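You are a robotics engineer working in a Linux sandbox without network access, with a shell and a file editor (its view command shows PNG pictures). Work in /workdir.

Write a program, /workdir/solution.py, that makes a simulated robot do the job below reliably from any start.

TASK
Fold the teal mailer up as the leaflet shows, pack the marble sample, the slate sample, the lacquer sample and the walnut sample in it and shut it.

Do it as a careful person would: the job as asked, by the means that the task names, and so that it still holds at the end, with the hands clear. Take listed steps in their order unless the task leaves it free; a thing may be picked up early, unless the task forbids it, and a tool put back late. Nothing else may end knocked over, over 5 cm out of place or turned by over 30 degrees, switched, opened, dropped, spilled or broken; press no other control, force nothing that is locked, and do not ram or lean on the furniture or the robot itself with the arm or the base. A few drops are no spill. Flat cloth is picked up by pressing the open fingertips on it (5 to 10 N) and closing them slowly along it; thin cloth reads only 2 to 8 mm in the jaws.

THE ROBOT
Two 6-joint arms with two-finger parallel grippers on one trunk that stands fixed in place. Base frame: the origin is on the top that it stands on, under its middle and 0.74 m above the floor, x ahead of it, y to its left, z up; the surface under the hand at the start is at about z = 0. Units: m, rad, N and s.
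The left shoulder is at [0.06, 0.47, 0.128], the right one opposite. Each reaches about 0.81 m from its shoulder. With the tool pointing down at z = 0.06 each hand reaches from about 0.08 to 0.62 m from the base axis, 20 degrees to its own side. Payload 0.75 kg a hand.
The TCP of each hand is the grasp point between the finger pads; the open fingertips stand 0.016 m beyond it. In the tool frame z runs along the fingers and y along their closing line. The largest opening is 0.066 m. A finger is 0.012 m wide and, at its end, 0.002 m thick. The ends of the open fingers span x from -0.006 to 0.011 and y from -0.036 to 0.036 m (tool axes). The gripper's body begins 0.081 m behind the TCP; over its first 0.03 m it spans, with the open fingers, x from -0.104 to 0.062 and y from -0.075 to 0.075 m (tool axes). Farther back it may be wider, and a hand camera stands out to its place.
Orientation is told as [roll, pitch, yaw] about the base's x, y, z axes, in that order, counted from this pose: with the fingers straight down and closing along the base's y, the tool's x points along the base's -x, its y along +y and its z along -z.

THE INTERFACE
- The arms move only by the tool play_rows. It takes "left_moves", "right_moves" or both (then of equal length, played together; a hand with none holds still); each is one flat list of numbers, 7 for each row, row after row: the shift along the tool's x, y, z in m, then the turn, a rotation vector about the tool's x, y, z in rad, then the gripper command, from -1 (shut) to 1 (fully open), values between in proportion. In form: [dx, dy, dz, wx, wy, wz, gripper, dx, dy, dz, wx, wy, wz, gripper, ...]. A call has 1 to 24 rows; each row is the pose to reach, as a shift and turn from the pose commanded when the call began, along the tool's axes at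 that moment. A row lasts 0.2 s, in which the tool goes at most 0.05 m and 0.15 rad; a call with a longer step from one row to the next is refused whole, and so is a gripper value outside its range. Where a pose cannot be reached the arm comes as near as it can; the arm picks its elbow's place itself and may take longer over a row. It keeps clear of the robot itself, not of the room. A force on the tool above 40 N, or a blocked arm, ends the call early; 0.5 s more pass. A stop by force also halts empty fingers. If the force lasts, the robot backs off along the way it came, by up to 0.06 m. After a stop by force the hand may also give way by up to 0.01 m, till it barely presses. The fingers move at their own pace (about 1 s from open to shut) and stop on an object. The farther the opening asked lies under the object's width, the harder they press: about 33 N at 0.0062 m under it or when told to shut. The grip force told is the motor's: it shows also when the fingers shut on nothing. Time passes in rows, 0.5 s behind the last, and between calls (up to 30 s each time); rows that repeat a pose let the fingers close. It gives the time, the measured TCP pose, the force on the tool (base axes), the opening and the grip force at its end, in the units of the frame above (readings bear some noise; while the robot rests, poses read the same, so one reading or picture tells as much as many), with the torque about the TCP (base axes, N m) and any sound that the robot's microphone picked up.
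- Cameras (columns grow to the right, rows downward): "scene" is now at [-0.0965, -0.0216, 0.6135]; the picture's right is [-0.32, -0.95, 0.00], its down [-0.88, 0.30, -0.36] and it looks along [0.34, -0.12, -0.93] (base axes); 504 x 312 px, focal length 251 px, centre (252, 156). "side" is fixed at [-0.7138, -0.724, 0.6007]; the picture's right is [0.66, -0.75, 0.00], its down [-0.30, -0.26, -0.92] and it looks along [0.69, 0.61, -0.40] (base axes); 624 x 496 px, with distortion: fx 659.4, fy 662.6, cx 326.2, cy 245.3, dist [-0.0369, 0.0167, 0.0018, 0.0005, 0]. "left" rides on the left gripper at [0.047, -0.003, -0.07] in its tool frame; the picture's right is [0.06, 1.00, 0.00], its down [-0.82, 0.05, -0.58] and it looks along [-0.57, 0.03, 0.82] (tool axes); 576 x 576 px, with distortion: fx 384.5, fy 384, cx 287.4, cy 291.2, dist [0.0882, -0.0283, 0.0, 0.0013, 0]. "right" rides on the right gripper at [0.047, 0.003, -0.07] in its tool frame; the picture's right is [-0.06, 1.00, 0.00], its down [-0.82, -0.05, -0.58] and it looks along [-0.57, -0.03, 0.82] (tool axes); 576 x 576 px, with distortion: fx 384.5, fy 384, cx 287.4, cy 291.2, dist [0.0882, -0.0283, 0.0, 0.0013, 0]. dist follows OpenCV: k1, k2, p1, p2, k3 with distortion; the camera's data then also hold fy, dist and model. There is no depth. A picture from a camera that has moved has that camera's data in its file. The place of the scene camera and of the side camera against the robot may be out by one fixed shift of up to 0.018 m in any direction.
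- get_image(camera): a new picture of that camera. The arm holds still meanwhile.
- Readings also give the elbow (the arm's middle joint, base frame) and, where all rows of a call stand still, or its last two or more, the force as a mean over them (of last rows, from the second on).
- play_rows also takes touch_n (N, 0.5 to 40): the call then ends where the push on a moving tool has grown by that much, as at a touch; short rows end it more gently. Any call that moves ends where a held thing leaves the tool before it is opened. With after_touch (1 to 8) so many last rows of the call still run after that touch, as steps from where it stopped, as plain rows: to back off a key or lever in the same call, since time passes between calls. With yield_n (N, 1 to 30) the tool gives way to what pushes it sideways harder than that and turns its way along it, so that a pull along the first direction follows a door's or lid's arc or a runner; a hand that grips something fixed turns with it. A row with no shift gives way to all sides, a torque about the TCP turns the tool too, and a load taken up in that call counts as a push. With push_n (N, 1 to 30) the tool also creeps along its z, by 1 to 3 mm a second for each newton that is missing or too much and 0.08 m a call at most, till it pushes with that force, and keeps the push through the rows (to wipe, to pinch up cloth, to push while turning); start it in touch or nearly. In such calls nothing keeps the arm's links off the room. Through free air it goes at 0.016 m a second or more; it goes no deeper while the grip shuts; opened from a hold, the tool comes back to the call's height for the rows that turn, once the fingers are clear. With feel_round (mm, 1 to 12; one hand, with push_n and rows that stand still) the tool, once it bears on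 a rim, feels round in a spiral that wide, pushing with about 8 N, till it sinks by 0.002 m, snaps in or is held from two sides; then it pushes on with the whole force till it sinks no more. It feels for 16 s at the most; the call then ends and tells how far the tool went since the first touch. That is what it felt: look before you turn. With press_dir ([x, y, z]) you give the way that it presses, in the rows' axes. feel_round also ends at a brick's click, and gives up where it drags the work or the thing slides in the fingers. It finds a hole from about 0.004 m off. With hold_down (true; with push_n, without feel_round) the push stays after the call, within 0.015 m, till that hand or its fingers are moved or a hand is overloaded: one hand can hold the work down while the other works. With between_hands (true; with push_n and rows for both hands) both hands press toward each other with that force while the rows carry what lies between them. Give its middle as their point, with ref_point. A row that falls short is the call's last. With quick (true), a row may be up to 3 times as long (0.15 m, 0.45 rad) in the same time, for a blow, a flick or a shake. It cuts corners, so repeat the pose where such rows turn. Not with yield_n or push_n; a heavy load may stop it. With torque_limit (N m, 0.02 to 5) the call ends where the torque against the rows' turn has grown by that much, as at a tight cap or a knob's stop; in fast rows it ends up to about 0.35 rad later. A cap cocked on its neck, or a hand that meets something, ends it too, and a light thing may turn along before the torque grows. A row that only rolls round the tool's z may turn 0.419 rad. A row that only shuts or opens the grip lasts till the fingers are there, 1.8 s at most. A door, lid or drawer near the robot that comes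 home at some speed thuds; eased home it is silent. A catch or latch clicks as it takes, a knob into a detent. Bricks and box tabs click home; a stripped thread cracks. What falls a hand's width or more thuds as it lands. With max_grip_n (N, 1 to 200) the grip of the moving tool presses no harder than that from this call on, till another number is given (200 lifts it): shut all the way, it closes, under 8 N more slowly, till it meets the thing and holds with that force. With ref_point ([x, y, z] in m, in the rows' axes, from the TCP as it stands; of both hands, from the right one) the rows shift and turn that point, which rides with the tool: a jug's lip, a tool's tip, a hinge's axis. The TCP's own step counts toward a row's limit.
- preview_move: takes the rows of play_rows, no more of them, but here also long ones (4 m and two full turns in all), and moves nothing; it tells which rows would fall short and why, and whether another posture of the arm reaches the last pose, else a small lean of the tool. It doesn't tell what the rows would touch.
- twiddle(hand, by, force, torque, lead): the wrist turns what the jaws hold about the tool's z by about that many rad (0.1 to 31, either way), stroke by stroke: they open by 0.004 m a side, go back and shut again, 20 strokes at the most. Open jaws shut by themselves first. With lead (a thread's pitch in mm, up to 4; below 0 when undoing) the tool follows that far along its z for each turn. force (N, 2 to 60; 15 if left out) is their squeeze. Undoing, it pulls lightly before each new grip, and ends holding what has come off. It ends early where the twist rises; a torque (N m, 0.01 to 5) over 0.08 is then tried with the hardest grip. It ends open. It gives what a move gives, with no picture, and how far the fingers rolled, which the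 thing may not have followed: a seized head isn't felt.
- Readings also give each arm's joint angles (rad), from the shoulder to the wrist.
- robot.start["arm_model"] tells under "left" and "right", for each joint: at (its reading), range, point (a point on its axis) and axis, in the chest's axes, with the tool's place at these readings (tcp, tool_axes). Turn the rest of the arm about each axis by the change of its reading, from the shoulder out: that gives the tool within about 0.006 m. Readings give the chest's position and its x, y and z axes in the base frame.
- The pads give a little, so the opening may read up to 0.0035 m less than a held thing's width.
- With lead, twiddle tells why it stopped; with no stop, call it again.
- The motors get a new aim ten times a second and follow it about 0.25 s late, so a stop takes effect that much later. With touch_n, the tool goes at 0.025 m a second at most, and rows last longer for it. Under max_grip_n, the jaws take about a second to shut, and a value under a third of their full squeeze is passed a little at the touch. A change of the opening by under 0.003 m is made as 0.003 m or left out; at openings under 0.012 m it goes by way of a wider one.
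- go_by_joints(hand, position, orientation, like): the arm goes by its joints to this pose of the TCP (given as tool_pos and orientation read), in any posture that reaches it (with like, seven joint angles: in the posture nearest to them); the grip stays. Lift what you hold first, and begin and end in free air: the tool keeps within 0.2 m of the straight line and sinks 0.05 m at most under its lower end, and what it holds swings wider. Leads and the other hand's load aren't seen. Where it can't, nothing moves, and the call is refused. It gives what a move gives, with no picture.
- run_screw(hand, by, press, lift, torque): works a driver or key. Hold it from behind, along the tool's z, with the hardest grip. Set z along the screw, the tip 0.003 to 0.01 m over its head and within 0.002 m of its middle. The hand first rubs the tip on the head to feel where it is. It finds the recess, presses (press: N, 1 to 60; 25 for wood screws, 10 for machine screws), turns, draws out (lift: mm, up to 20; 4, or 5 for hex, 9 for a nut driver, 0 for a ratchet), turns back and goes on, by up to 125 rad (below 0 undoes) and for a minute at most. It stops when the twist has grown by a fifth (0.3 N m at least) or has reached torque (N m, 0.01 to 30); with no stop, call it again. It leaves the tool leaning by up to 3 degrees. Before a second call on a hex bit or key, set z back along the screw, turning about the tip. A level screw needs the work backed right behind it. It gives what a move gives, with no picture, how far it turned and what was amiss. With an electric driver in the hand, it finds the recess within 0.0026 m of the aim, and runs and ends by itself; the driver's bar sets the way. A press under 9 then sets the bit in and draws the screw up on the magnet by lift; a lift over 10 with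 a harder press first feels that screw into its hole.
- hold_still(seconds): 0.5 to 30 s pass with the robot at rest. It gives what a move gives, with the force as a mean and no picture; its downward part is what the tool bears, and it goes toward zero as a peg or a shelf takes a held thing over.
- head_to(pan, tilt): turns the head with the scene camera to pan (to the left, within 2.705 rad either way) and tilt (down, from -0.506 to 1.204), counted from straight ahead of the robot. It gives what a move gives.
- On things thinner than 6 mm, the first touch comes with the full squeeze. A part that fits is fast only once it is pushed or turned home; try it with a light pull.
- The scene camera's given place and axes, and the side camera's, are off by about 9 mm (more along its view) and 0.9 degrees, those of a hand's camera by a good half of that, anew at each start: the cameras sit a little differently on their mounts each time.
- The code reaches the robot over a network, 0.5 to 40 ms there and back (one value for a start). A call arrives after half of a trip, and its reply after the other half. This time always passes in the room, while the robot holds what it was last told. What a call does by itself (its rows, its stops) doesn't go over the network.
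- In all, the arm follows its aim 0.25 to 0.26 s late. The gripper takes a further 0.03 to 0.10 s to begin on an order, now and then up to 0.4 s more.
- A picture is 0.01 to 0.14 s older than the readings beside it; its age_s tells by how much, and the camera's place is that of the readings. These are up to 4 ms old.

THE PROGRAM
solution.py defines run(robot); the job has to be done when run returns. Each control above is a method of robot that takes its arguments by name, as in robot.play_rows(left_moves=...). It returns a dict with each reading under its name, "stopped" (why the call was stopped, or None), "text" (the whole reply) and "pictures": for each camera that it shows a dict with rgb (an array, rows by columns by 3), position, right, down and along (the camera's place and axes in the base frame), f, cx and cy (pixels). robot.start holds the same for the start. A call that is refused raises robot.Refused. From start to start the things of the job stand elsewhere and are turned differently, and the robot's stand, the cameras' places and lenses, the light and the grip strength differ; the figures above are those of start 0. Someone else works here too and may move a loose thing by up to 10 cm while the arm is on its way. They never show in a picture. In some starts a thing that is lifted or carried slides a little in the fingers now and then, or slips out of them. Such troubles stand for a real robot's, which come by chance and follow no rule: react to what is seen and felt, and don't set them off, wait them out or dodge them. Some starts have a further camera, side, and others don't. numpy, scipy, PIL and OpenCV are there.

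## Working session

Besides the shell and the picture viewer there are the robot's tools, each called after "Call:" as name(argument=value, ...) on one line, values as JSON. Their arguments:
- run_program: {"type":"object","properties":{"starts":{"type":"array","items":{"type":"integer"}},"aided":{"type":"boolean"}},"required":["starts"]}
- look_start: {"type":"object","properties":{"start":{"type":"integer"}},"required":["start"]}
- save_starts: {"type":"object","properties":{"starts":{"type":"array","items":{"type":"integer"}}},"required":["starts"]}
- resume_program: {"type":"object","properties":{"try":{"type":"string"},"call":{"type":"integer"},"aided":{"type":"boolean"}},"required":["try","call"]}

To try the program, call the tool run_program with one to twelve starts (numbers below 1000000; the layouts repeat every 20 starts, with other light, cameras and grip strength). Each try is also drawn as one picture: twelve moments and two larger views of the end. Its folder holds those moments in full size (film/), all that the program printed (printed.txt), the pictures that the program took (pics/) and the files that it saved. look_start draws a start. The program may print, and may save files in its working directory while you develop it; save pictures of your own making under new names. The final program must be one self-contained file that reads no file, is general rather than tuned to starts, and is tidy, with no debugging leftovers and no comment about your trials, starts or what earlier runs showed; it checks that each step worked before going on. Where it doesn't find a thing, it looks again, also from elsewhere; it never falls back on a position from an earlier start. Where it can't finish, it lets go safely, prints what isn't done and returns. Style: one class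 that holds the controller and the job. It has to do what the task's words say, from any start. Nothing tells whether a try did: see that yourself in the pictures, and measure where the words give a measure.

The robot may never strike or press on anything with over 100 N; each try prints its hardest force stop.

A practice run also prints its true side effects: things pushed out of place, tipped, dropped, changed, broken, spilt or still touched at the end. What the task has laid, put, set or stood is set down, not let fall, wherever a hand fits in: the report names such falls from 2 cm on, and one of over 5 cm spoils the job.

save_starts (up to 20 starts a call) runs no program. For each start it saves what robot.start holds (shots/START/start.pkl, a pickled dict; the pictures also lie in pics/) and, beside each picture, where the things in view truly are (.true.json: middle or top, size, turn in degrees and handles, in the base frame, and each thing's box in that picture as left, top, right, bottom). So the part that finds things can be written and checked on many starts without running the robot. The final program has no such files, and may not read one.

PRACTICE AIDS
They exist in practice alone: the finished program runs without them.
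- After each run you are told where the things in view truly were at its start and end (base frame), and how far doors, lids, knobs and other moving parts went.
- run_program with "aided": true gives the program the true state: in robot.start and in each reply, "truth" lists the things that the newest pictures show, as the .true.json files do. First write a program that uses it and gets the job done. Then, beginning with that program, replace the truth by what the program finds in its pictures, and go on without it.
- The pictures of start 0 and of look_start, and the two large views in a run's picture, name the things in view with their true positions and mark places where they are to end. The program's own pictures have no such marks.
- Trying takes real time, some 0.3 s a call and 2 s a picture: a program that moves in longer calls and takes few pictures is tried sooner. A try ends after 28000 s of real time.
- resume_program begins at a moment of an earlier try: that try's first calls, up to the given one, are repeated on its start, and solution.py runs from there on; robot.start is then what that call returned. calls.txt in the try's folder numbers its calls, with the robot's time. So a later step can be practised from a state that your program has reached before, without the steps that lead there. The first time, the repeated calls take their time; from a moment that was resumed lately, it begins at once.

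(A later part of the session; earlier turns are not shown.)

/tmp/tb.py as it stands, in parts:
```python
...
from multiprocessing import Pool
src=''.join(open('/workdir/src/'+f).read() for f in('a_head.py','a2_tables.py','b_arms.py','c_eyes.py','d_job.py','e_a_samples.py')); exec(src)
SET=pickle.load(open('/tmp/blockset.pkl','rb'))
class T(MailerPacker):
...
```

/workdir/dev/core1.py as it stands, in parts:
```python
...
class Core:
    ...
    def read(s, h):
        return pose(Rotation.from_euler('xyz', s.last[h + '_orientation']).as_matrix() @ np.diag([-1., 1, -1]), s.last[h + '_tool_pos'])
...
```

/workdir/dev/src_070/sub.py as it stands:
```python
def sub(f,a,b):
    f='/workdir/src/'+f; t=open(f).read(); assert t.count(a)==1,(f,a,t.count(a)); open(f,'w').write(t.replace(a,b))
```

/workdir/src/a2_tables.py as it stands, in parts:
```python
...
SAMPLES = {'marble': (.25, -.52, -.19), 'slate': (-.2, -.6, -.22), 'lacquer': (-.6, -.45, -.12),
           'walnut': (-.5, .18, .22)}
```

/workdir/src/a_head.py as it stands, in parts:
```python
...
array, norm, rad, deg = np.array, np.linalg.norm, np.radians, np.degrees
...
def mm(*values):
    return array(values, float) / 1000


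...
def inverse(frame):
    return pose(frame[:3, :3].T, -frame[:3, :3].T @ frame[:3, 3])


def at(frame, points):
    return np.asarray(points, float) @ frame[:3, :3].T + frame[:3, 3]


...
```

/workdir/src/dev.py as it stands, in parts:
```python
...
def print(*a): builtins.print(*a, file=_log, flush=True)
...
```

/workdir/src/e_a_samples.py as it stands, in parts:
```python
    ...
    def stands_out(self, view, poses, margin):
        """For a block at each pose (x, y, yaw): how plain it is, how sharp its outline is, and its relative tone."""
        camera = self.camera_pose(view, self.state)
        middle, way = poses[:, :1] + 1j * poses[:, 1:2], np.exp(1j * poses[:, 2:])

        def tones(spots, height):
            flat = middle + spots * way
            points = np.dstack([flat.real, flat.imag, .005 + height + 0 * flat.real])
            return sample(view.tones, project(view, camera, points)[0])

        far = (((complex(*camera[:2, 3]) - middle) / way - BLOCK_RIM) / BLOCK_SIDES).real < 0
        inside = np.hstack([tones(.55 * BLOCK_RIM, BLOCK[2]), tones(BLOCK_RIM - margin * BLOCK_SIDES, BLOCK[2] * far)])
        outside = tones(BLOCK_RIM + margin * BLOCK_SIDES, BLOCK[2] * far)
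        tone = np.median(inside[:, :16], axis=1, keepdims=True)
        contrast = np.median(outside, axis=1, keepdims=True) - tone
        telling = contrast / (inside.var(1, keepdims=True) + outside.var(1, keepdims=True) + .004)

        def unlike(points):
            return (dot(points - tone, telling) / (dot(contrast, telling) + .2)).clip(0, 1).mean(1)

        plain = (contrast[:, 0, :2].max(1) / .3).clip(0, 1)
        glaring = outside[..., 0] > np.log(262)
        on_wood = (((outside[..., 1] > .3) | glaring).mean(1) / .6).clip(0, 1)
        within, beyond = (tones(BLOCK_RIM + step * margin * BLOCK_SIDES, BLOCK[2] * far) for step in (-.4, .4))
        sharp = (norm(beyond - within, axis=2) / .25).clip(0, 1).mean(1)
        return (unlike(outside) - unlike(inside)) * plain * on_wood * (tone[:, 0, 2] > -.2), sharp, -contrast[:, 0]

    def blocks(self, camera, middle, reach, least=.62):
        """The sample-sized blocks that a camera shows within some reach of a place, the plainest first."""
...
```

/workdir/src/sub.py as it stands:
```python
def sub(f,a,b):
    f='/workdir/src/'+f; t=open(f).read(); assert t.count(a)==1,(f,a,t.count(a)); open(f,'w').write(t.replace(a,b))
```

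View /tmp/m.png

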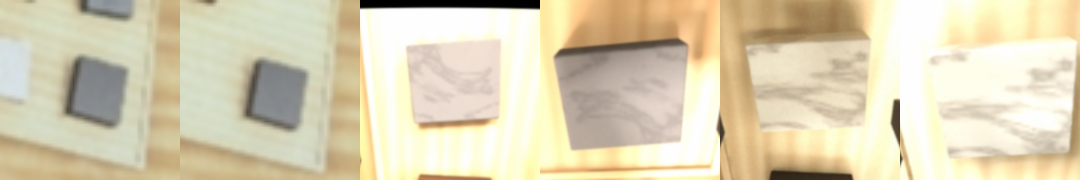

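```bash
cd /workdir/src; PYTHONPATH=. python3 - <<'E'
from sub import sub
sub('e_a_samples.py', '''        glaring = outside[..., 0] > np.log(262)
        on_wood = (((outside[..., 1] > .3) | glaring).mean(1) / .6).clip(0, 1)
''', '''        glaring = outside[..., 0] > np.log(262)
        on_wood = (((outside[..., 1] / .15 - .7).clip(0, 1) + glaring).clip(0, 1).mean(1) / .6).clip(0, 1)
''')
E
cat > /tmp/td.py <<'E'
exec(open('/tmp/tb.py').read().split('def one')[0])
def one(o):
    s=T(o); out=[]; left=[k for k in SAMPLES if k not in o['packed']]
    if o['camera']=='scene': kind,c,r='scene',(.18,-.1),.33
    else:
        C=o['pose']; g=C[:3,3]-C[:3,2]*C[2,3]/C[2,2]; near=[k for k in left for l in [at(inverse(C),o['truth'][k]['centre'])] for x,y in [l[:2]/l[2]*384+(287,291)] if 0<l[2]<.21 and 200<x<380 and 70<y<230]
        kind,c,r=('near',array(o['truth'][near[0]]['centre'])+mm(5,-4,0),.033) if near else ('wide',g,.15)
    for b in s.blocks(o['camera'],c,r,0):
        sc,sh,_=s.stands_out(s.v,array([[*b.middle[:2],rad(b.yaw)]]),.007); sh3=s.stands_out(s.v,array([[*b.middle[:2],rad(b.yaw)]]),.003)[1]
        k=min(SAMPLES,key=lambda k:norm(b.middle[:2]-o['truth'][k]['centre'][:2])); e=norm(b.middle[:2]-o['truth'][k]['centre'][:2]); y=abs((b.yaw-o['truth'][k]['yaw']+45)%90-45)
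        out.append((kind,k,e,y,sc[0],sh[0],sh3[0],o['run'],o['n'],b.score))
    return out
if __name__=='__main__':
    with Pool(2) as P: R=sum(P.map(one,[o for o in SET if (o['run'],o['n']) not in (('081_start138',645),) ]),[])
    pickle.dump(R,open('/tmp/td.pkl','wb')); np.set_printoptions(suppress=True)
    for kind in ('scene','near','wide'):
        tr=array([x[4:7]+x[9:] for x in R if x[0]==kind and x[2]<.012 and x[3]<10]); fa=array([x[4:7]+x[9:] for x in R if x[0]==kind and x[2]>.02]+[[0]*4])
        for nm,f in (('score',lambda a:a[:,0]),('sharp7',lambda a:a[:,1]),('sharp3',lambda a:a[:,2]),('mean',lambda a:(a[:,0]+a[:,2])/2),('used',lambda a:a[:,3])):
            print(kind,len(tr),len(fa),nm,'true',np.percentile(f(tr)*100,[0,1,3,10,50]).round(),'false',np.percentile(f(fa)*100,[50,90,97,99,100]).round())
E
OMP_NUM_THREADS=1 python3 /tmp/td.py
```

```text
scene 380 797 score true [35. 71. 76. 84. 91.] false [48. 59. 62. 64. 94.]
scene 380 797 sharp7 true [ 82.  89.  92. 100. 100.] false [ 65.  72.  76.  79. 100.]
scene 380 797 sharp3 true [55. 62. 65. 83. 98.] false [ 52.  61.  65.  68. 100.]
scene 380 797 mean true [59. 75. 76. 84. 95.] false [50. 57. 62. 64. 97.]
scene 380 797 used true [35. 71. 76. 84. 91.] false [48. 59. 62. 64. 94.]
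near 254 109 score true [32. 46. 51. 64. 90.] false [33. 50. 59. 62. 73.]
near 254 109 sharp7 true [ 56.  63.  74.  99. 100.] false [71. 81. 86. 88. 91.]
near 254 109 sharp3 true [ 41.  56.  77.  96. 100.] false [61. 70. 75. 77. 77.]
near 254 109 mean true [37. 54. 64. 82. 95.] false [47. 55. 62. 67. 74.]
near 254 109 used true [32. 46. 51. 64. 90.] false [33. 50. 59. 62. 73.]
wide 36 142 score true [53. 56. 61. 71. 90.] false [48. 60. 81. 91. 93.]
wide 36 142 sharp7 true [ 76.  81.  89.  96. 100.] false [ 69.  85.  99. 100. 100.]
wide 36 142 sharp3 true [ 68.  71.  79.  88. 100.] false [ 58.  69.  95. 100. 100.]
wide 36 142 mean true [64. 65. 66. 79. 94.] false [53. 60. 86. 95. 96.]
wide 36 142 used true [53. 56. 61. 71. 90.] false [48. 60. 81. 91. 93.]
```

```bash
cd /workdir; ls; ls src; wc -l src/*.py; cat src/final.sh src/mk.sh src/mkx.sh
```

```text
__pycache__
dev
lg.sh
pics
runs
shots
solution.py
src
st.py
start0
__pycache__
a2_tables.py
a_head.py
all.txt
b_arms.py
c_eyes.py
d_job.py
dev.py
draw.py
e_a_samples.py
e_lid.py
e_run.py
fake.py
final.sh
lay.py
mk.sh
mkx.sh
rp.py
sub.py
ts1.py
tv1.py
tv2.py
x.py
    44 src/a2_tables.py
   271 src/a_head.py
   349 src/b_arms.py
   199 src/c_eyes.py
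   483 src/d_job.py
    89 src/dev.py
    11 src/draw.py
   163 src/e_a_samples.py
   115 src/e_lid.py
    70 src/e_run.py
    70 src/fake.py
    12 src/lay.py
    41 src/rp.py
     2 src/sub.py
    27 src/ts1.py
    20 src/tv1.py
    18 src/tv2.py
    18 src/x.py
  2002 total
#!/bin/sh
# builds the final program in /workdir/solution.py
cd /workdir/src; cat a_head.py a2_tables.py b_arms.py c_eyes.py d_job.py e_a_samples.py e_lid.py e_run.py | grep -v '# dev$' > ../solution.py
printf '\n\ndef run(robot):\n    MailerPacker(robot).do_job()\n' >> ../solution.py; python3 -m py_compile ../solution.py
#!/bin/sh
# mk.sh 'python body of run'
cd /workdir/src; cat a_head.py a2_tables.py b_arms.py c_eyes.py d_job.py $(ls e_*.py 2>/dev/null) dev.py > ../solution.py
printf 'def run(robot):\n    %s\n' "$1" >> ../solution.py; python3 -m py_compile ../solution.py
#!/bin/sh
# mkx.sh: dev build plus the experiment in /workdir/src/x.py (which defines run)
cd /workdir/src; cat a_head.py a2_tables.py b_arms.py c_eyes.py d_job.py $(ls e_*.py 2>/dev/null) dev.py x.py > ../solution.py; python3 -m py_compile ../solution.py
```

```bash
cd /workdir/src; cat a_head.py a2_tables.py b_arms.py
```

```text
"""Fold the teal mailer, pack the four samples in it and shut it.

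Mailer frame: origin under the middle of the floor panel, u toward the lid, v to the left, z up.
Hinge angles and hand attitudes are in degrees; lengths are in metres unless they pass through mm().
"""
import re
from contextlib import suppress
from itertools import product
from types import SimpleNamespace

import cv2
import numpy as np
from scipy.optimize import linear_sum_assignment
from scipy.spatial import cKDTree
from scipy.spatial.transform import Rotation

array, norm, rad, deg = np.array, np.linalg.norm, np.radians, np.degrees
X, Y, Z = np.eye(3)

HANDS = ('left', 'right')
OTHER = {'left': 'right', 'right': 'left'}
SIDE = {'left': 1, 'right': -1}
JOINTS = [0, 1, 3, 4, 5, 6]
FRICTION = array([.0045, .026, .008, 0, 0, .002])  # rad by which each joint trails its command
STIFFNESS = array([95., 265, 200, 25, 45, 10])  # N m per rad
PACE = array([12, 12, 10, 7, 7, 6])  # rows per rad in free air
TIP = array([.005, 0, .016])  # middle of the fingertips in the tool frame
JAW = .066
CARD = .003
CREASE = 2.4  # N m per rad for each metre of fold line
FREE = np.zeros(3)

# Where each quantity sits in the estimated state.
OFFSET = {'left': slice(0, 6), 'right': slice(6, 12)}
MOUNT = {'left': slice(12, 18), 'right': slice(18, 24), 'scene': slice(24, 30)}
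PLACE = slice(30, 33)
FOLDS = slice(33, 49)


def mm(*values):
    return array(values, float) / 1000


def unit(vector):
    return vector / norm(vector, axis=-1, keepdims=True)


def dot(a, b):
    return (a * b).sum(-1)


def pose(rotation=np.eye(3), position=(0, 0, 0)):
    frame = np.eye(4)
    frame[:3, :3], frame[:3, 3] = rotation, position
    return frame


def shift(vector):
    return pose(position=vector)


def spin(vector):
    return cv2.Rodrigues(np.asarray(vector, float))[0]


def turn(axis, angle, point):
    rotation = spin(axis * angle)
    return pose(rotation, point - rotation @ point)


def place(x, y, yaw):
    return pose(spin(Z * rad(yaw)), (x, y, 0))


def inverse(frame):
    return pose(frame[:3, :3].T, -frame[:3, :3].T @ frame[:3, 3])


def at(frame, points):
    return np.asarray(points, float) @ frame[:3, :3].T + frame[:3, 3]


def gap(a, b):
    """Shift and rotation vector that lead from pose a to pose b."""
    return np.r_[b[:3, 3] - a[:3, 3], Rotation.from_matrix(b[:3, :3] @ a[:3, :3].T).as_rotvec()]


def blend(a, b, share):
    step = gap(a, b) * share
    return pose(spin(step[3:]) @ a[:3, :3], a[:3, 3] + step[:3])


def ramp(value, knots):
    """Interpolate the rows of a table by its first column."""
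    first, *columns = array(knots, float).T
    return [np.interp(value, first, column) for column in columns]


def to_segment(points, a, b):
    share = np.clip((points - a) @ (b - a) / ((b - a) @ (b - a)), 0, 1)
    return norm(points - a - share[:, None] * (b - a), axis=1)


def tool(point, along, closing, spot=TIP):
    """Tool pose that puts a spot of the hand at a point, given the fingers' direction and closing line."""
    z = unit(along)
    y = unit(closing - z * (z @ closing))
    rotation = np.c_[np.cross(y, z), y, z]
    return pose(rotation, point - rotation @ spot)


def slant(tilt, heading):
    tilt, heading = rad(tilt), rad(heading)
    return array([np.sin(tilt) * np.cos(heading), np.sin(tilt) * np.sin(heading), -np.cos(tilt)])


def attitude(point, tilt, heading, roll, finger=0.):
    """Tool pose with the fingers tilted from straight down toward a heading; at roll 0 they close in that plane."""
    along = slant(tilt, heading)
    return tool(point, along, spin(along * rad(roll)) @ slant(tilt + 90, heading), TIP + Y * finger)


def touching(point, normal, tilt, heading, roll, opening=0.):
    """Like attitude, but it is the fingertips' corner nearest to a surface that lies at the point."""
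    frame = attitude(point, tilt, heading, roll)
    toward = np.tanh(-3 * frame[:3, :3].T @ normal)
    return frame @ shift(-toward * (.006, opening / 2 + .002, 0))


def hand_balls(opening):
    """Centres and radii of balls that cover a hand, in its tool frame."""
    finger = ((1, 10, 7), (4, -6, 12), (8, -25, 18), (12, -48, 25))
    fingers = [(4, side * (opening * 500 + y), z, radius) for side in (1, -1) for y, z, radius in finger]
    rail = [(0, y, -80, 23) for y in range(-60, 61, 20)]
    cameras = [(44, 0, -72, 22), (-100, 0, -118, 42), (-62, 0, -120, 35)]
    return mm(*fingers, *rail, *cameras, *[(0, 0, z, 44) for z in (-120, -155, -190)])


def die_cut():
    """The mailer's panels: parent, hinge and outline as they lie in the flat blank."""
    def mirrored(half):
        return half + [(u, -v) for u, v in half[::-1]]

    table = {
        'floor': (None, (0, 0), Y, mirrored([(61.5, 98.3), (-61.3, 98.3)])),
        'front wall': ('floor', (-61.3, 0), Y, mirrored([(-61.3, 95), (-124, 95), (-124, 11), (-117, 8), (-113, 2)])),
        'back wall': ('floor', (61.5, 0), -Y, mirrored([(124.6, 95), (61.5, 95)])),
        'lid': ('back wall', (124.6, 0), -Y, mirrored([(244.1, 87), (124.6, 87)])),
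        'tuck flap': ('lid', (244.1, 0), -Y, mirrored([(302, 65), (299.5, 74), (293, 80.5), (284, 83), (244.1, 83)]))}
    ear = [(122, 95), (120.5, 129), (107, 152), (64.5, 152), (64.5, 95)]
    wing = [(238, 87), (220, 141), (177, 141), (160, 131), (147, 120), (136, 108), (128, 95), (127, 87)]
    for side, sign in SIDE.items():
        for name, parent, hinge, outline in (
                ('front ear', 'front wall', 95, [(-u, v) for u, v in ear[::-1]]),
                ('back ear', 'back wall', 95, ear),
                ('lid wing', 'lid', 87, wing),
                ('outer wall', 'floor', 98.3, [(62, 98.3), (62, 161.3), (-62, 161.3), (-62, 98.3)]),
                ('wall top', f'{side} outer wall', 161.3, [(60, 161.3), (60, 168.1), (-60, 168.1), (-60, 161.3)]),
                ('inner wall', f'{side} wall top', 168.1, [(59, 168.1), (56, 226), (-56, 226), (-59, 168.1)])):
            table[f'{side} {name}'] = (parent, (0, sign * hinge), sign * X, [(u, sign * v) for u, v in outline[::sign]])
    return {name: SimpleNamespace(parent=parent, hinge=mm(*hinge, 1.5), axis=axis, outline=mm(*outline),
                                  inward=np.cross(axis, Z), length=np.ptp(mm(*outline) @ axis[:2]))
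            for name, (parent, hinge, axis, outline) in table.items()}


PANELS = die_cut()
HINGES = list(PANELS)[1:]


def unfold(box, angles):
    """For each panel, the transform that takes it from the flat blank to where these hinge angles put it."""
    frames = {'floor': box}
    for name in HINGES:
        panel = PANELS[name]
        frames[name] = frames[panel.parent] @ turn(panel.axis, rad(angles.get(name, 0)), panel.hinge)
    return frames


def hangs_on(name, hinge):
    return name is not None and (name == hinge or hangs_on(PANELS[name].parent, hinge))


def borders(outline):
    """Lines that bound an outline, padded to a common count."""
    hull = cv2.convexHull(np.float32(outline))[:, 0].astype(float)
    outward = unit((np.roll(hull, -1, 0) - hull)[:, ::-1] * (1, -1))
    return np.resize(np.c_[outward, -dot(outward, hull)], (10, 3))


def rim():
    """Points along all outlines, with their panel, their outward direction and whether the card is cut there."""
    rows = []
    for index, (name, panel) in enumerate(PANELS.items()):
        folds = [PANELS[hinge] for hinge in HINGES if name in (hinge, PANELS[hinge].parent)]
        corners = np.c_[panel.outline, np.full(len(panel.outline), CARD / 2)]
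        sense = np.sign(cv2.contourArea(np.float32(panel.outline), True))
        for a, b in zip(corners, np.roll(corners, -1, 0)):
            count = int(norm(b - a) / .006)
            for point in a + np.outer(np.arange(count) + .5, b - a) / max(count, 1):
                cut = all(abs((point - fold.hinge) @ fold.inward) > .001 for fold in folds)
                on_tab = 'inner' in name and cut and .016 < abs(point[0]) < .049
                if not on_tab:
                    rows.append((index, point, sense * np.cross(unit(b - a), Z), cut))
    panel, point, outward, cut = map(array, zip(*rows))
    moved_by = array([[hangs_on(name, hinge) for hinge in HINGES] for name in PANELS])[panel]
    return SimpleNamespace(panel=panel, point=point, outward=outward, cut=cut, moved_by=moved_by)


BORDERS = array([borders(panel.outline) for panel in PANELS.values()])
RIM = rim()


def beside_panels(local):
    """How far points, given in each panel's own frame, lie outside that panel's outline."""
    return (local[..., :2] @ BORDERS[..., :2].transpose(0, 2, 1) + BORDERS[:, None, :, 2]).max(2)


def in_panel_frames(frames, points):
    return (points - frames[:, None, :3, 3]) @ frames[:, :3, :3]


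def first_hit(frames, eye, points, own):
    """Share of the way from the eye to each point at which the ray meets another panel than its own."""
    start, end = in_panel_frames(frames, eye[None]), in_panel_frames(frames, points)
    share = (CARD / 2 - start[..., 2]) / (end[..., 2] - start[..., 2] + 1e-12)
    met = (beside_panels(start + share[..., None] * (end - start)) < .001) & (share > 0)
    met[own, np.arange(len(points))] = False
    return np.where(met, share, np.inf).min(0)


def project(view, camera, points):
    """Pixels and depths of points in a picture without distortion."""
    local = at(inverse(camera), points)
    depth = np.maximum(local[..., 2], 1e-3)
    return local[..., :2] / depth[..., None] * view.f + view.centre, depth


def sample(image, pixels):
    """Values of an image between its pixels; zero outside it."""
    grid = np.float32(np.clip(pixels, -9, 9999))
    if not grid.size:
        return np.zeros(grid.shape[:-1] + image.shape[2:], image.dtype)
    return cv2.remap(image, grid, None, cv2.INTER_LINEAR) if grid.ndim == 3 else sample(image, grid[None])[0]


def tealness(rgb):
    red, green, blue = np.moveaxis(rgb, -1, 0)
    return (green - red - abs(blue - green) / 2) / (rgb.mean(-1) + 10)


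def teal_edges(rgb):
    """Pixels and outward normals of the places where teal ends against cut card, wood or paper."""
    green_over_red = rgb[..., 1] - rgb[..., 0]
    slope = np.dstack([cv2.Sobel(green_over_red, cv2.CV_32F, *order) for order in ((1, 0), (0, 1))])
    strength = norm(slope, axis=2)
    rows, columns = np.nonzero(cv2.Canny(np.int16(slope[..., 0]), np.int16(slope[..., 1]), 25, 40, L2gradient=True))
    pixels, outward = np.c_[columns, rows].astype(float), -unit(slope[rows, columns])
    before, middle, after = (sample(strength, pixels + step * outward) for step in (-1, 0, 1))
    pixels += outward * np.clip((after - before) / np.maximum(4 * middle - 2 * (before + after), 1), -.7, .7)[:, None]
    inside, keep = sample(rgb, pixels - 2.5 * outward), False
    for distance in (1.5, 3.5):
        outside = sample(rgb, pixels + distance * outward)
        warm = outside[:, 0] > np.maximum(1.08 * outside[:, 1] + 3, 40)
        redder = (outside[:, 0] > inside[:, 0] + 14) & (tealness(outside) < tealness(inside) - .25)
        keep |= (tealness(inside) > .28) & (warm | redder)
    return pixels[keep], outward[keep]


def twists(points, axes):
    """Turns about axes through points, as velocity of the origin and angular velocity."""
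    return np.c_[np.cross(points, axes), axes]


# Back wall angle -> angle of the gripped ear, slant of the fingers in the ear's plane.
EAR_RISING = [(0, 52, 15), (15, 46, 20), (30, 34, 26), (45, 16, 33), (60, 0, 37), (75, -12, 40), (90, -20, 42)]
EAR_FOLDING = [(50, 3, 35), (90, -20, 42), (141, -26, 46), (158, -41, 42)]

# Flap angle -> spot that is pushed (u, v in the flat blank) and the hand's tilt, heading and roll.
PUSHES = {
    'front wall': [(100, -113, -72, 45, -6, 180), (146, -113, -72, 32, -6, 180), (160, -113, -72, 28, -6, 180)],
    'right back ear': [(19, 79.5, -145, 34, 76, 144), (65, 79.5, -138, 34, 56, 150), (148, 79.5, -138, 31, 50, 115)],
    'right front ear': [(-16, -79.5, -145, 30, 49, -128), (65, -79.5, -135, 30, 63, -106),
                        (140, -79.5, -135, 35, 98, -85)],
    'left back ear': [(-16, 79.5, 145, 53, -92, -23), (65, 79.5, 138, 47, -90, -1), (148, 79.5, 138, 48, -75, -4)],
    'left front ear': [(-16, -79.5, 145, 20, -72, 102), (65, -79.5, 135, 21, -90, 91), (140, -79.5, 135, 38, -92, 90)],
    'left lid wing': [(0, 190, 133, 70, -96, 86), (70, 190, 130, 71, -95, 86), (145, 190, 128, 70, -90, 86)],
    'right lid wing': [(0, 190, -133, 72, 98, 96), (70, 190, -130, 72, 96, 93), (145, 190, -128, 73, 89, 92)]}

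ROLLING_PLACE = {'left': place(.25, .09, -10), 'right': place(.27, .19, 0)}

# Angles of outer wall, wall top and inner wall; the finger's reach along the inner wall; the hand's tilt and
# forward lean; its opening; its push inward and downward.
SIDE_RISING = [(0, 0, 36, 46, 44, 0, 0, 0, 0), (0, 6, 42, 46, 45, 0, 0, 1, 0), (20, 11, 50, 44, 45, 0, 0, 1.5, 0),
               (50, 12, 52, 42, 45, 0, 0, 2, 1), (70, 12, 52, 42, 45, 0, 0, 2, 1)]
SIDE_CORNER = [(27, 1, 31, 2, 46, 0, 10, 0, 0), (45, 2, 26, 2, 52, 0, 22, 1, 0), (70, 4, 28, 1.5, 55, 0, 24, 2, 0),
               (90, 10, 30, 1, 55, 0, 24, 4, 2), (90, 45, 35, 2, 55, 0, 24, 8, 9), (90, 70, 35, 4, 55, 0, 24, 6, 16),
               (90, 90, 35, 7, 55, 0, 29, 6, 20), (90, 90, 35, 13, 55, 0, 37, 6, 20)]
SIDE_PINCH = [SIDE_CORNER[-1], (90, 89, 37, 12, 40, 9, 66, 5, 5), (90, 88, 42, 20, 16, 20, 66, 4, 3),
              (90, 88, 50, 42, 4, 26, 66, 3, 1), (90, 90, 68, 35, 0, 26, 66, 1, 0)]
SIDE_UPRIGHT = (90, 90, 90, 32, 0, 26, 66, 0, 0)
SIDE_LATCHED = {'outer wall': 90, 'wall top': 82, 'inner wall': 98, 'back ear': 90, 'front ear': 90}

# Angles of lid and tuck flap; the hand's tilt; the finger's reach along the flap; its push backward and downward.
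LID_CLOSING = [(0, 112, 0, 42, 0, 5), (25, 113, 0, 42, 1, 4), (46, 115, 13, 40, 2, 4), (56, 116, 20, 39, 3, 4),
               (61, 116, 23, 38, 3, 4), (67, 112, 26, 37, 2, 4)]

BLOCK = mm(40, 50, 16)
BLOCK_SIDES = np.repeat([1, 1j, -1, -1j], 4)
BLOCK_RIM = array([complex(*BLOCK[:2] / 2 * (spot.real, spot.imag))
                   for spot in BLOCK_SIDES * (1 + 1j * np.tile([-.75, -.25, .25, .75], 4))])
FLOOR_SPOTS = np.mgrid[-34:56:4, -80:81:4, 19:20].reshape(3, -1).T / 1000

# Each sample's brightness, red over blue and red over green, against the wood round it.
SAMPLES = {'marble': (.25, -.52, -.19), 'slate': (-.2, -.6, -.22), 'lacquer': (-.6, -.45, -.12),
           'walnut': (-.5, .18, .22)}


class MailerPacker:
    """Two-arm controller, tracker of the mailer's shape, and the job itself."""

    def __init__(self, robot):
        self.robot, self.last, self.arm = robot, robot.start, {}
        self.chance = np.random.default_rng(0)
        self.state = np.zeros(FOLDS.stop)
        spread = np.r_[[.025] * 12, ([.004] * 3 + [.012] * 3) * 2, [.012] * 3 + [.015] * 3, .1, .1, .5, [.005] * 16]
        self.doubt = np.diag(spread ** 2)
        self.box, self.angle = np.eye(4), dict.fromkeys(HINGES, 0.)
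        self.holds, self.agreement, self.locked = dict.fromkeys(HANDS), {}, set()
< truncated lines 329-380 >
...elf.last[f'{h}_tool_pos'])

    def motors(self, h):
        return self.solve(h, self.reading(h), array(self.last[f'{h}_joint angles'])[JOINTS])[0]

    def offset(self, h):
        return self.state[OFFSET[h]]

    def where(self, h):
        """Where the tool truly is: the motors' reading corrected by the estimated joint offsets."""
        return self.forward(h, self.motors(h) + self.offset(h))

    def width(self, h):
        return self.last[f'{h}_grip_width']

    def felt(self, h):
        return norm(self.last[f'{h}_wrist_force'])

    # ------------------------------------------------------------------ motion

    def resync(self, h):
        arm = self.arm[h]
        arm.q, arm.goal, arm.load = self.motors(h), self.where(h), FREE
        arm.slack, arm.trim, arm.drag, arm.lead = np.zeros((4, 6))

    def command(self, h, goal, opening, load):
        """The pose to ask for so that the soft arm stands at the goal while it exerts the load."""
        arm = self.arm[h]
        arm.load = arm.load if load is None else array(load, float)
        arm.opening = arm.opening if opening is None else opening
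        arm.effort = arm.effort if arm.load.any() else 1.
        true = self.solve(h, goal, arm.q + self.offset(h))[0]
        q = true - self.offset(h)
        arm.trim = arm.trim * np.exp(-abs(q - arm.q) / .03)
        arm.slack = np.clip(arm.slack + (q - arm.q) / .004, -1, 1)
        arm.q, arm.goal, arm.drag = q, goal, FRICTION * arm.slack
        arm.drag[1] *= max(.15, norm((at(goal, -.2 * Z) - arm.point[1])[:2]) - .05)
        total, weights = np.zeros(6), np.full(6, .3)
        for near, valid, lag in arm.lags:
            weight = valid * (np.exp(-(q - near) ** 2 @ (1, 6, 3, 3, 2, .3) / .8) + .02)
            total, weights = total + weight * lag, weights + weight
        strain = self.jacobian(h, true)[1][:3].T @ arm.load * arm.effort / STIFFNESS
        arm.lead = arm.drag + total / weights + arm.trim + strain
        return self.forward(h, q + arm.lead)

    def play(self, **paths):
        """Move the hands together along paths of (pose, opening, load); None keeps an opening or a load."""
        for _ in range(6):
            rows, before = [], {h: self.arm[h].aim for h in paths}
            for index in range(max(map(len, paths.values()))):
                aims = {h: self.command(h, *path[min(index, len(path) - 1)]) for h, path in paths.items()}
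                steps = array([gap(before[h], aims[h]) for h in paths])
                parts = 1 + int(max(norm(steps[:, :3], axis=1).max() / .048, norm(steps[:, 3:], axis=1).max() / .145))
                rows += [(index, {h: (blend(before[h], aims[h], share), self.arm[h].opening) for h in paths})
                         for share in np.arange(1, parts + 1) / parts]
                before = aims
            while rows:
                batch = [row for _, row in rows[:21]]  # less than half a turn in a call
                done = self.send(batch)
                rows = rows[len(batch) if done is None else done:]
                if done is not None:
                    break
            if not rows:
                return
            paths = {h: paths.get(h, [(self.arm[h].goal, None, None)]) for h in HANDS}
            paths = {h: path[min(rows[0][0], len(path) - 1):] for h, path in paths.items()}
        raise RuntimeError('the arm is held up again and again')

    def send(self, rows):
        """Play rows of aims and openings in one call; if it ends early, tells how many rows are done with."""
        moves = {f'{h}_moves': [] for h in rows[0]}
        for row in rows:
            for h, (aim, opening) in row.items():
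                step = gap(np.eye(4), inverse(self.arm[h].aim) @ aim)
                moves[f'{h}_moves'] += np.r_[step, np.clip(2 * opening / JAW - 1, -1, 1)].tolist()
        self.note(self.robot.play_rows(**moves), {h: aim for h, (aim, _) in rows[-1].items()})
        if self.last['stopped']:
            return self.after_stop() - 1
        short = re.search(r'(left|right) hand out of reach.*?row (\d+).*?short by ([\d.]+) m', self.last['text'])
        if not short:
            return None
        for h in rows[0]:
            self.arm[h].aim = self.forward(h, self.motors(h) + self.arm[h].lead)
            self.anchor(h)
        self.require(float(short[3]) <= .008, f'the {short[1]} hand cannot get there')
        return int(short[2])

    def by_joints(self, h, q):
        """Go to these joint angles by a joint move."""
        arm = self.arm[h]
        arm.q = q - self.offset(h)
        aim = self.command(h, self.forward(h, q), None, None)
        orientation = Rotation.from_matrix(aim[:3, :3] * (-1, 1, -1)).as_euler('xyz')
        self.note(self.robot.go_by_joints(hand=h, position=aim[:3, 3].tolist(), orientation=orientation.tolist(),
                                          like=np.insert(arm.q + arm.lead, 2, 0).tolist()), {h: aim})
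        self.require(not self.last['stopped'], self.last['stopped'])

    def anchor(self, h):
        """Make sure of the commanded pose by a joint move on the spot, if the robot allows one here."""
        with suppress(self.robot.Refused):
            self.by_joints(h, self.motors(h) + self.offset(h))

    def after_stop(self):
        """Get ready to go on after a harmless stop, more gently if it was for force; tells the row it came in."""
        found = re.search(r'row (\d+) \((left|right) hand\): (the force|the held thing)', self.last['text'])
        self.require(found, self.last['stopped'])
        arm = self.arm[found[2]]
        if found[3] == 'the force':
            self.require(arm.load.any() and arm.effort > .3, f'the {found[2]} hand has run into something')
            arm.effort *= .6
        elif self.carrying:
            self.carrying = False
            raise RuntimeError('the sample has slipped out of the fingers')
        return int(found[1])

    def note(self, reply, aims=None):
        """Take in a reply; a stop makes the measured poses the commanded ones."""
        self.last = reply
        self.clicks += sum(line.count('click') for line in reply['text'].splitlines() if line.startswith('heard'))
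        for h, arm in self.arm.items():
            if reply['stopped']:
                arm.aim, arm.q = self.reading(h), self.motors(h)
            elif aims and h in aims:
                arm.aim = aims[h]

    def wait(self, seconds):
        self.note(self.robot.hold_still(seconds=seconds))

    def go(self, h, goal, opening=None, load=None, step=.035, repeat=0, learn=True):
        """Move in a straight line; in free air this also learns how the joints lag here."""
        arm, before = self.arm[h], self.motors(h)
        way = gap(arm.goal, goal)
        count = max(1, int(np.ceil(max(norm(way[:3]) / step, norm(way[3:]) / min(.11, step * 8)))))
        shares = np.minimum(np.arange(1, count + repeat + 1) / count, 1)
        self.play(**{h: [(blend(arm.goal, goal, share), opening, load) for share in shares]})
        q = self.motors(h)
        lag = arm.q + arm.lead - q - arm.drag
        if learn and not arm.load.any() and abs(lag).max() < .06:
            moved = (abs(q - before) > .004) & ((q - before) * arm.slack > 0)
            arm.lags = arm.lags[-60:] + [(q, moved | (FRICTION == 0), lag)]

    def arrived(self, h):
        return norm(gap(self.where(h), self.arm[h].goal)[:3]) < .0012

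    def reach(self, h, goal, **how):
        """Go to a pose in free air and trim away what the joints' friction leaves over."""
        arm = self.arm[h]
        self.go(h, goal, **how)
        for _ in range(3):
            if self.arrived(h):
                break
            error = arm.q - self.motors(h)
            overshot = (error * arm.slack < 0) & (abs(error) > .002) & (FRICTION > 0)
            arm.slack = np.where(overshot, np.sign(error), arm.slack)
            trailing = (error * arm.slack > 0) | (FRICTION == 0)
            arm.trim = np.where(overshot, 0, arm.trim + .8 * error * trailing)
            self.play(**{h: [(arm.goal, None, None)]})

    def insist(self, h):
        """Push on against a springy thing until the hand is where it should be."""
        arm = self.arm[h]
        for _ in range(3):
            if self.arrived(h):
                break
            arm.trim = arm.trim + .9 * (arm.q - self.motors(h))
            self.play(**{h: [(arm.goal, None, None)]})

    def move_by(self, h, vector, **how):
        """Shift a hand along the mailer's axes and stop pushing."""
        self.go(h, shift(self.box[:3, :3] @ vector) @ self.arm[h].goal, load=FREE, learn=False, **how)

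    def draw_back(self, h, distance, **how):
        self.go(h, self.arm[h].goal @ shift(-distance * Z), load=FREE, learn=False, **how)

    def jaws(self, h, opening):
        self.go(h, self.arm[h].goal, opening, repeat=3, learn=False)

    def let_go(self, h, opening=.04, back=.06):
        self.draw_back(h, 0)
        self.jaws(h, opening)
        self.draw_back(h, back)

    def lean_on(self, h, force):
        """Press down where the hand stands, as hard as asked but short of the robot's force stop."""
        arm, load = self.arm[h], min(force, 6)
        arm.q, arm.goal, arm.trim = self.motors(h), self.where(h), np.zeros(6)
        arm.slack = -np.tanh(self.jacobian(h, arm.q + self.offset(h))[1][2] / .02)
        while True:
            self.play(**{h: [(arm.goal, None, -load * Z)]})
            if load >= force or self.felt(h) > 29:
                return
            load = min(force, load + 6, load + (33 - self.felt(h)) / 1.3)

    def bear(self, h, goal, force):
        """Come down on a surface and press on it; tells how much higher than thought it is."""
        self.reach(h, shift(.012 * Z) @ goal)
        self.go(h, shift(-.001 * Z) @ goal, load=-6 * Z, step=.005)
        height = self.where(h)[2, 3] - goal[2, 3]
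        self.lean_on(h, force)
        return height

    # ------------------------------------------------------------------ routes through free air

    def body(self, h, q, opening):
        """Centres and radii of balls that cover the hand and the forearm."""
        (frame, joints, _), balls = self.chain(h, q), hand_balls(opening)
        forearm = np.linspace(at(frame, -.2 * Z), joints[2], 8)
        return np.r_[at(frame, balls[:, :3]), forearm], np.r_[balls[:, 3], [.04] * 8]

    def clearance(self, h, table=0.):
        """A function that tells how much room an arm has from the mailer, the room, the robot and its limits."""
        frames, other = array(list(unfold(self.box, self.angle).values())), self.arm[OTHER[h]]
        others, sizes = self.body(OTHER[h], other.q + self.offset(OTHER[h]), other.opening)
        foot = self.arm[h].point[0]

        def room(q, opening):
            points, radii = self.body(h, q, opening)
            x, y, z = points.T
            local = in_panel_frames(frames, points)
            mailer = np.hypot(beside_panels(local).clip(0), local[..., 2] - CARD / 2).min(0)
            clutter = z - table - .06 * (abs(y - .2) > .32)
            mast = to_segment(points, 0 * Z, array([-.1, 0, .6])) - .05
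            leaflet = np.max([.39 + .35 * z - x, z - .27, abs(y - .13) - .33], 0)
            from_foot = np.hypot(x - foot[0], y - foot[1])
            own_base = np.maximum(from_foot - .07, z - .16) + (np.arange(len(z)) >= len(z) - 6)
            other_arm = (norm(points[:, None] - others, axis=2) - sizes).min(1) - .01
            nearest = np.min([mailer, clutter, mast, leaflet, own_base, other_arm], 0) - radii
            limits = .2 * min(2.75 - q[2], q[2] - .2, q[4] - .1, 2.2 - q[4], 3.05 - abs(q[5]))
            ceiling = .18 - z[0] if self.carrying else 1  # what may slip is carried low
            return min(nearest.min(), limits, ceiling, from_foot[-8] - .12)
        return room

    def may_reach(self, h, goal):
        """Ask the robot whether a hand can come down to a pose, with some room to spare toward the arm's foot."""
        arm = self.arm[h]
        nearer = shift(.015 * unit((arm.point[0] - goal[:3, 3]) * (1, 1, 0))) @ goal
        above, there = (self.posture(h, nearer @ shift(-behind * Z))[0] - self.offset(h) for behind in (.09, 0))
        rows = array([np.r_[gap(np.eye(4), inverse(arm.aim) @ self.forward(h, q)), 1]
                      for q in (*np.linspace(arm.q, above, 13), there)])
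        for before, after in zip(rows[:, 3:6], rows[1:, 3:6]):
            after -= 2 * np.pi * unit(after) if before @ after < -1 else 0  # on past half a turn
        return 'fall short' not in self.robot.preview_move(**{f'{h}_moves': rows.ravel().tolist()})['text']

    def travel(self, h, goal, opening=0.):
        """Go to a pose by a joint-space route that keeps clear of everything."""
        arm, room, width = self.arm[h], self.clearance(h), max(opening, self.arm[h].opening)
        start = (arm.q if abs(arm.q - self.motors(h)).max() < .2 else self.motors(h)) + self.offset(h)
        end, miss = self.posture(h, goal)
        self.require(miss < .01, f'the {h} hand cannot reach that far')
        low, high = arm.range.T
        first, last = room(start, width), room(end, width)

        def route(vias):
            knots = [start, *np.clip(vias, low + .1, high - .1), end]
            return np.concatenate([np.linspace(a, b, 2 + int(max(abs(b - a) * PACE)))[1:]
                                   for a, b in zip(knots, knots[1:])])

        def crowding(vias):
            path = route(vias)
            gained = np.arange(len(path)) * .008
            wanted = np.minimum(first + gained + .008, last + gained[::-1]).clip(max=.03)
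            return ((wanted - [room(q, width) for q in path]).clip(0) ** 2).sum() * 1e4, .01 * len(path)

        by_joint = np.linspace(start, end, 4)[1:3]
        line = np.linspace(self.forward(h, start), goal, 4)[1:3, :3, 3] + .03 * Z
        by_line = array([self.solve(h, pose(self.forward(h, q)[:3, :3], xyz), q)[0] for q, xyz in zip(by_joint, line)])
        best = min(by_joint, by_line, key=lambda vias: sum(crowding(vias)))
        least = crowding(best)
        for _ in range(400):
            if least[0] < .15:
                break
            spread = array([.25, .25, .25, .4, .3, .6]) * self.chance.random()
            stray = self.chance.normal(0, spread, (self.chance.integers(1, 3), 6))
            if sum(cost := crowding(best + stray)) < sum(least):
                best, least = best + stray, cost
        self.routed(h, least, first, last)  # dev
        self.require(least[0] < 50, f'the {h} hand finds no clear way')
        # With the wrist nearly straight a pose leaves the joints open, so up to there they are named.
        path, arm.load = route(best), FREE
        straight = np.nonzero(np.r_[start[4], path[:-1, 4]] < .2)[0]
        if straight.size:
            for q in path[straight[-1] % 3:straight[-1] + 1:3]:
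                self.by_joints(h, q)
            path = path[straight[-1]:]
        self.play(**{h: [(self.forward(h, q), opening, FREE) for q in path]})
```

```bash
cd /workdir/src; sed -n 1,70p b_arms.py; tail -8 a_head.py
```

```text
class MailerPacker:
    """Two-arm controller, tracker of the mailer's shape, and the job itself."""

    def __init__(self, robot):
        self.robot, self.last, self.arm = robot, robot.start, {}
        self.chance = np.random.default_rng(0)
        self.state = np.zeros(FOLDS.stop)
        spread = np.r_[[.025] * 12, ([.004] * 3 + [.012] * 3) * 2, [.012] * 3 + [.015] * 3, .1, .1, .5, [.005] * 16]
        self.doubt = np.diag(spread ** 2)
        self.box, self.angle = np.eye(4), dict.fromkeys(HINGES, 0.)
        self.holds, self.agreement, self.locked = dict.fromkeys(HANDS), {}, set()
        self.clicks, self.carrying, self.fetching, self.filled = 0, False, None, None
        self.packed, self.mirages, self.grasps = [], [], []
        chest = array(robot.start['chest position'])
        for h in HANDS:
            model = robot.start['arm_model'][h]
            home = pose(Rotation.from_matrix(array(model['tool_axes']).T).as_matrix(), model['tcp'] + chest)
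            self.arm[h] = SimpleNamespace(
                zero=array(model['at'])[JOINTS], range=array(model['range'])[JOINTS], home=home,
                point=array(model['point'])[JOINTS] + chest, axis=unit(array(model['axis'])[JOINTS]),
                aim=self.reading(h), opening=self.width(h), effort=1., lags=[])
            self.resync(h)
            self.arm[h].seen_at = self.arm[h].q

    # ------------------------------------------------------------------ kinematics

    def chain(self, h, q):
        """Tool pose, and a point and the axis of each joint, at joint angles q."""
        arm, frame, points, axes = self.arm[h], np.eye(4), np.empty((6, 3)), np.empty((6, 3))
        for i in range(6):
            points[i], axes[i] = at(frame, arm.point[i]), frame[:3, :3] @ arm.axis[i]
            frame = frame @ turn(arm.axis[i], q[i] - arm.zero[i], arm.point[i])
        return frame @ arm.home, points, axes

    def forward(self, h, q):
        return self.chain(h, q)[0]

    def jacobian(self, h, q):
        frame, points, axes = self.chain(h, q)
        return frame, twists(points - frame[:3, 3], axes).T

    def solve(self, h, goal, q):
        """Joint angles near q that reach a pose, and by how much they miss it."""
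        weight = array([1, 1, 1, .2, .2, .2])
        for _ in range(40):
            frame, jacobian = self.jacobian(h, q)
            error, jacobian = gap(frame, goal) * weight, jacobian * weight[:, None]
            if norm(error) < 3e-5:
                break
            step = jacobian.T @ np.linalg.solve(jacobian @ jacobian.T + 5e-5 * np.eye(6), error)
            q = np.clip(q + step * .4 / max(abs(step).max(), .4), *self.arm[h].range.T)
        return q, norm(error)

    def posture(self, h, goal):
        """Joint angles for a pose with the wrist not flipped, and by how much they miss it."""
        wrist = at(goal, -.2 * Z) - self.arm[h].point[0]
        waist = np.arctan2(wrist[1], wrist[0]) * self.arm[h].axis[0][2]
        found = [self.solve(h, goal, array([waist, .2, 1.9, 0, 1, roll])) for roll in (0, -2, 2)]
        return min(found, key=lambda one: one[1] * 1e3 + abs(one[0][3]) + (one[0][4] < 0))

    def reading(self, h):
        rotation = Rotation.from_euler('xyz', self.last[f'{h}_orientation']).as_matrix() @ np.diag([-1., 1, -1])
        return pose(rotation, self.last[f'{h}_tool_pos'])

    def motors(self, h):
        return self.solve(h, self.reading(h), array(self.last[f'{h}_joint angles'])[JOINTS])[0]

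    def offset(self, h):
        redder = (outside[:, 0] > inside[:, 0] + 14) & (tealness(outside) < tealness(inside) - .25)
        keep |= (tealness(inside) > .28) & (warm | redder)
    return pixels[keep], outward[keep]


def twists(points, axes):
    """Turns about axes through points, as velocity of the origin and angular velocity."""
    return np.c_[np.cross(points, axes), axes]
```

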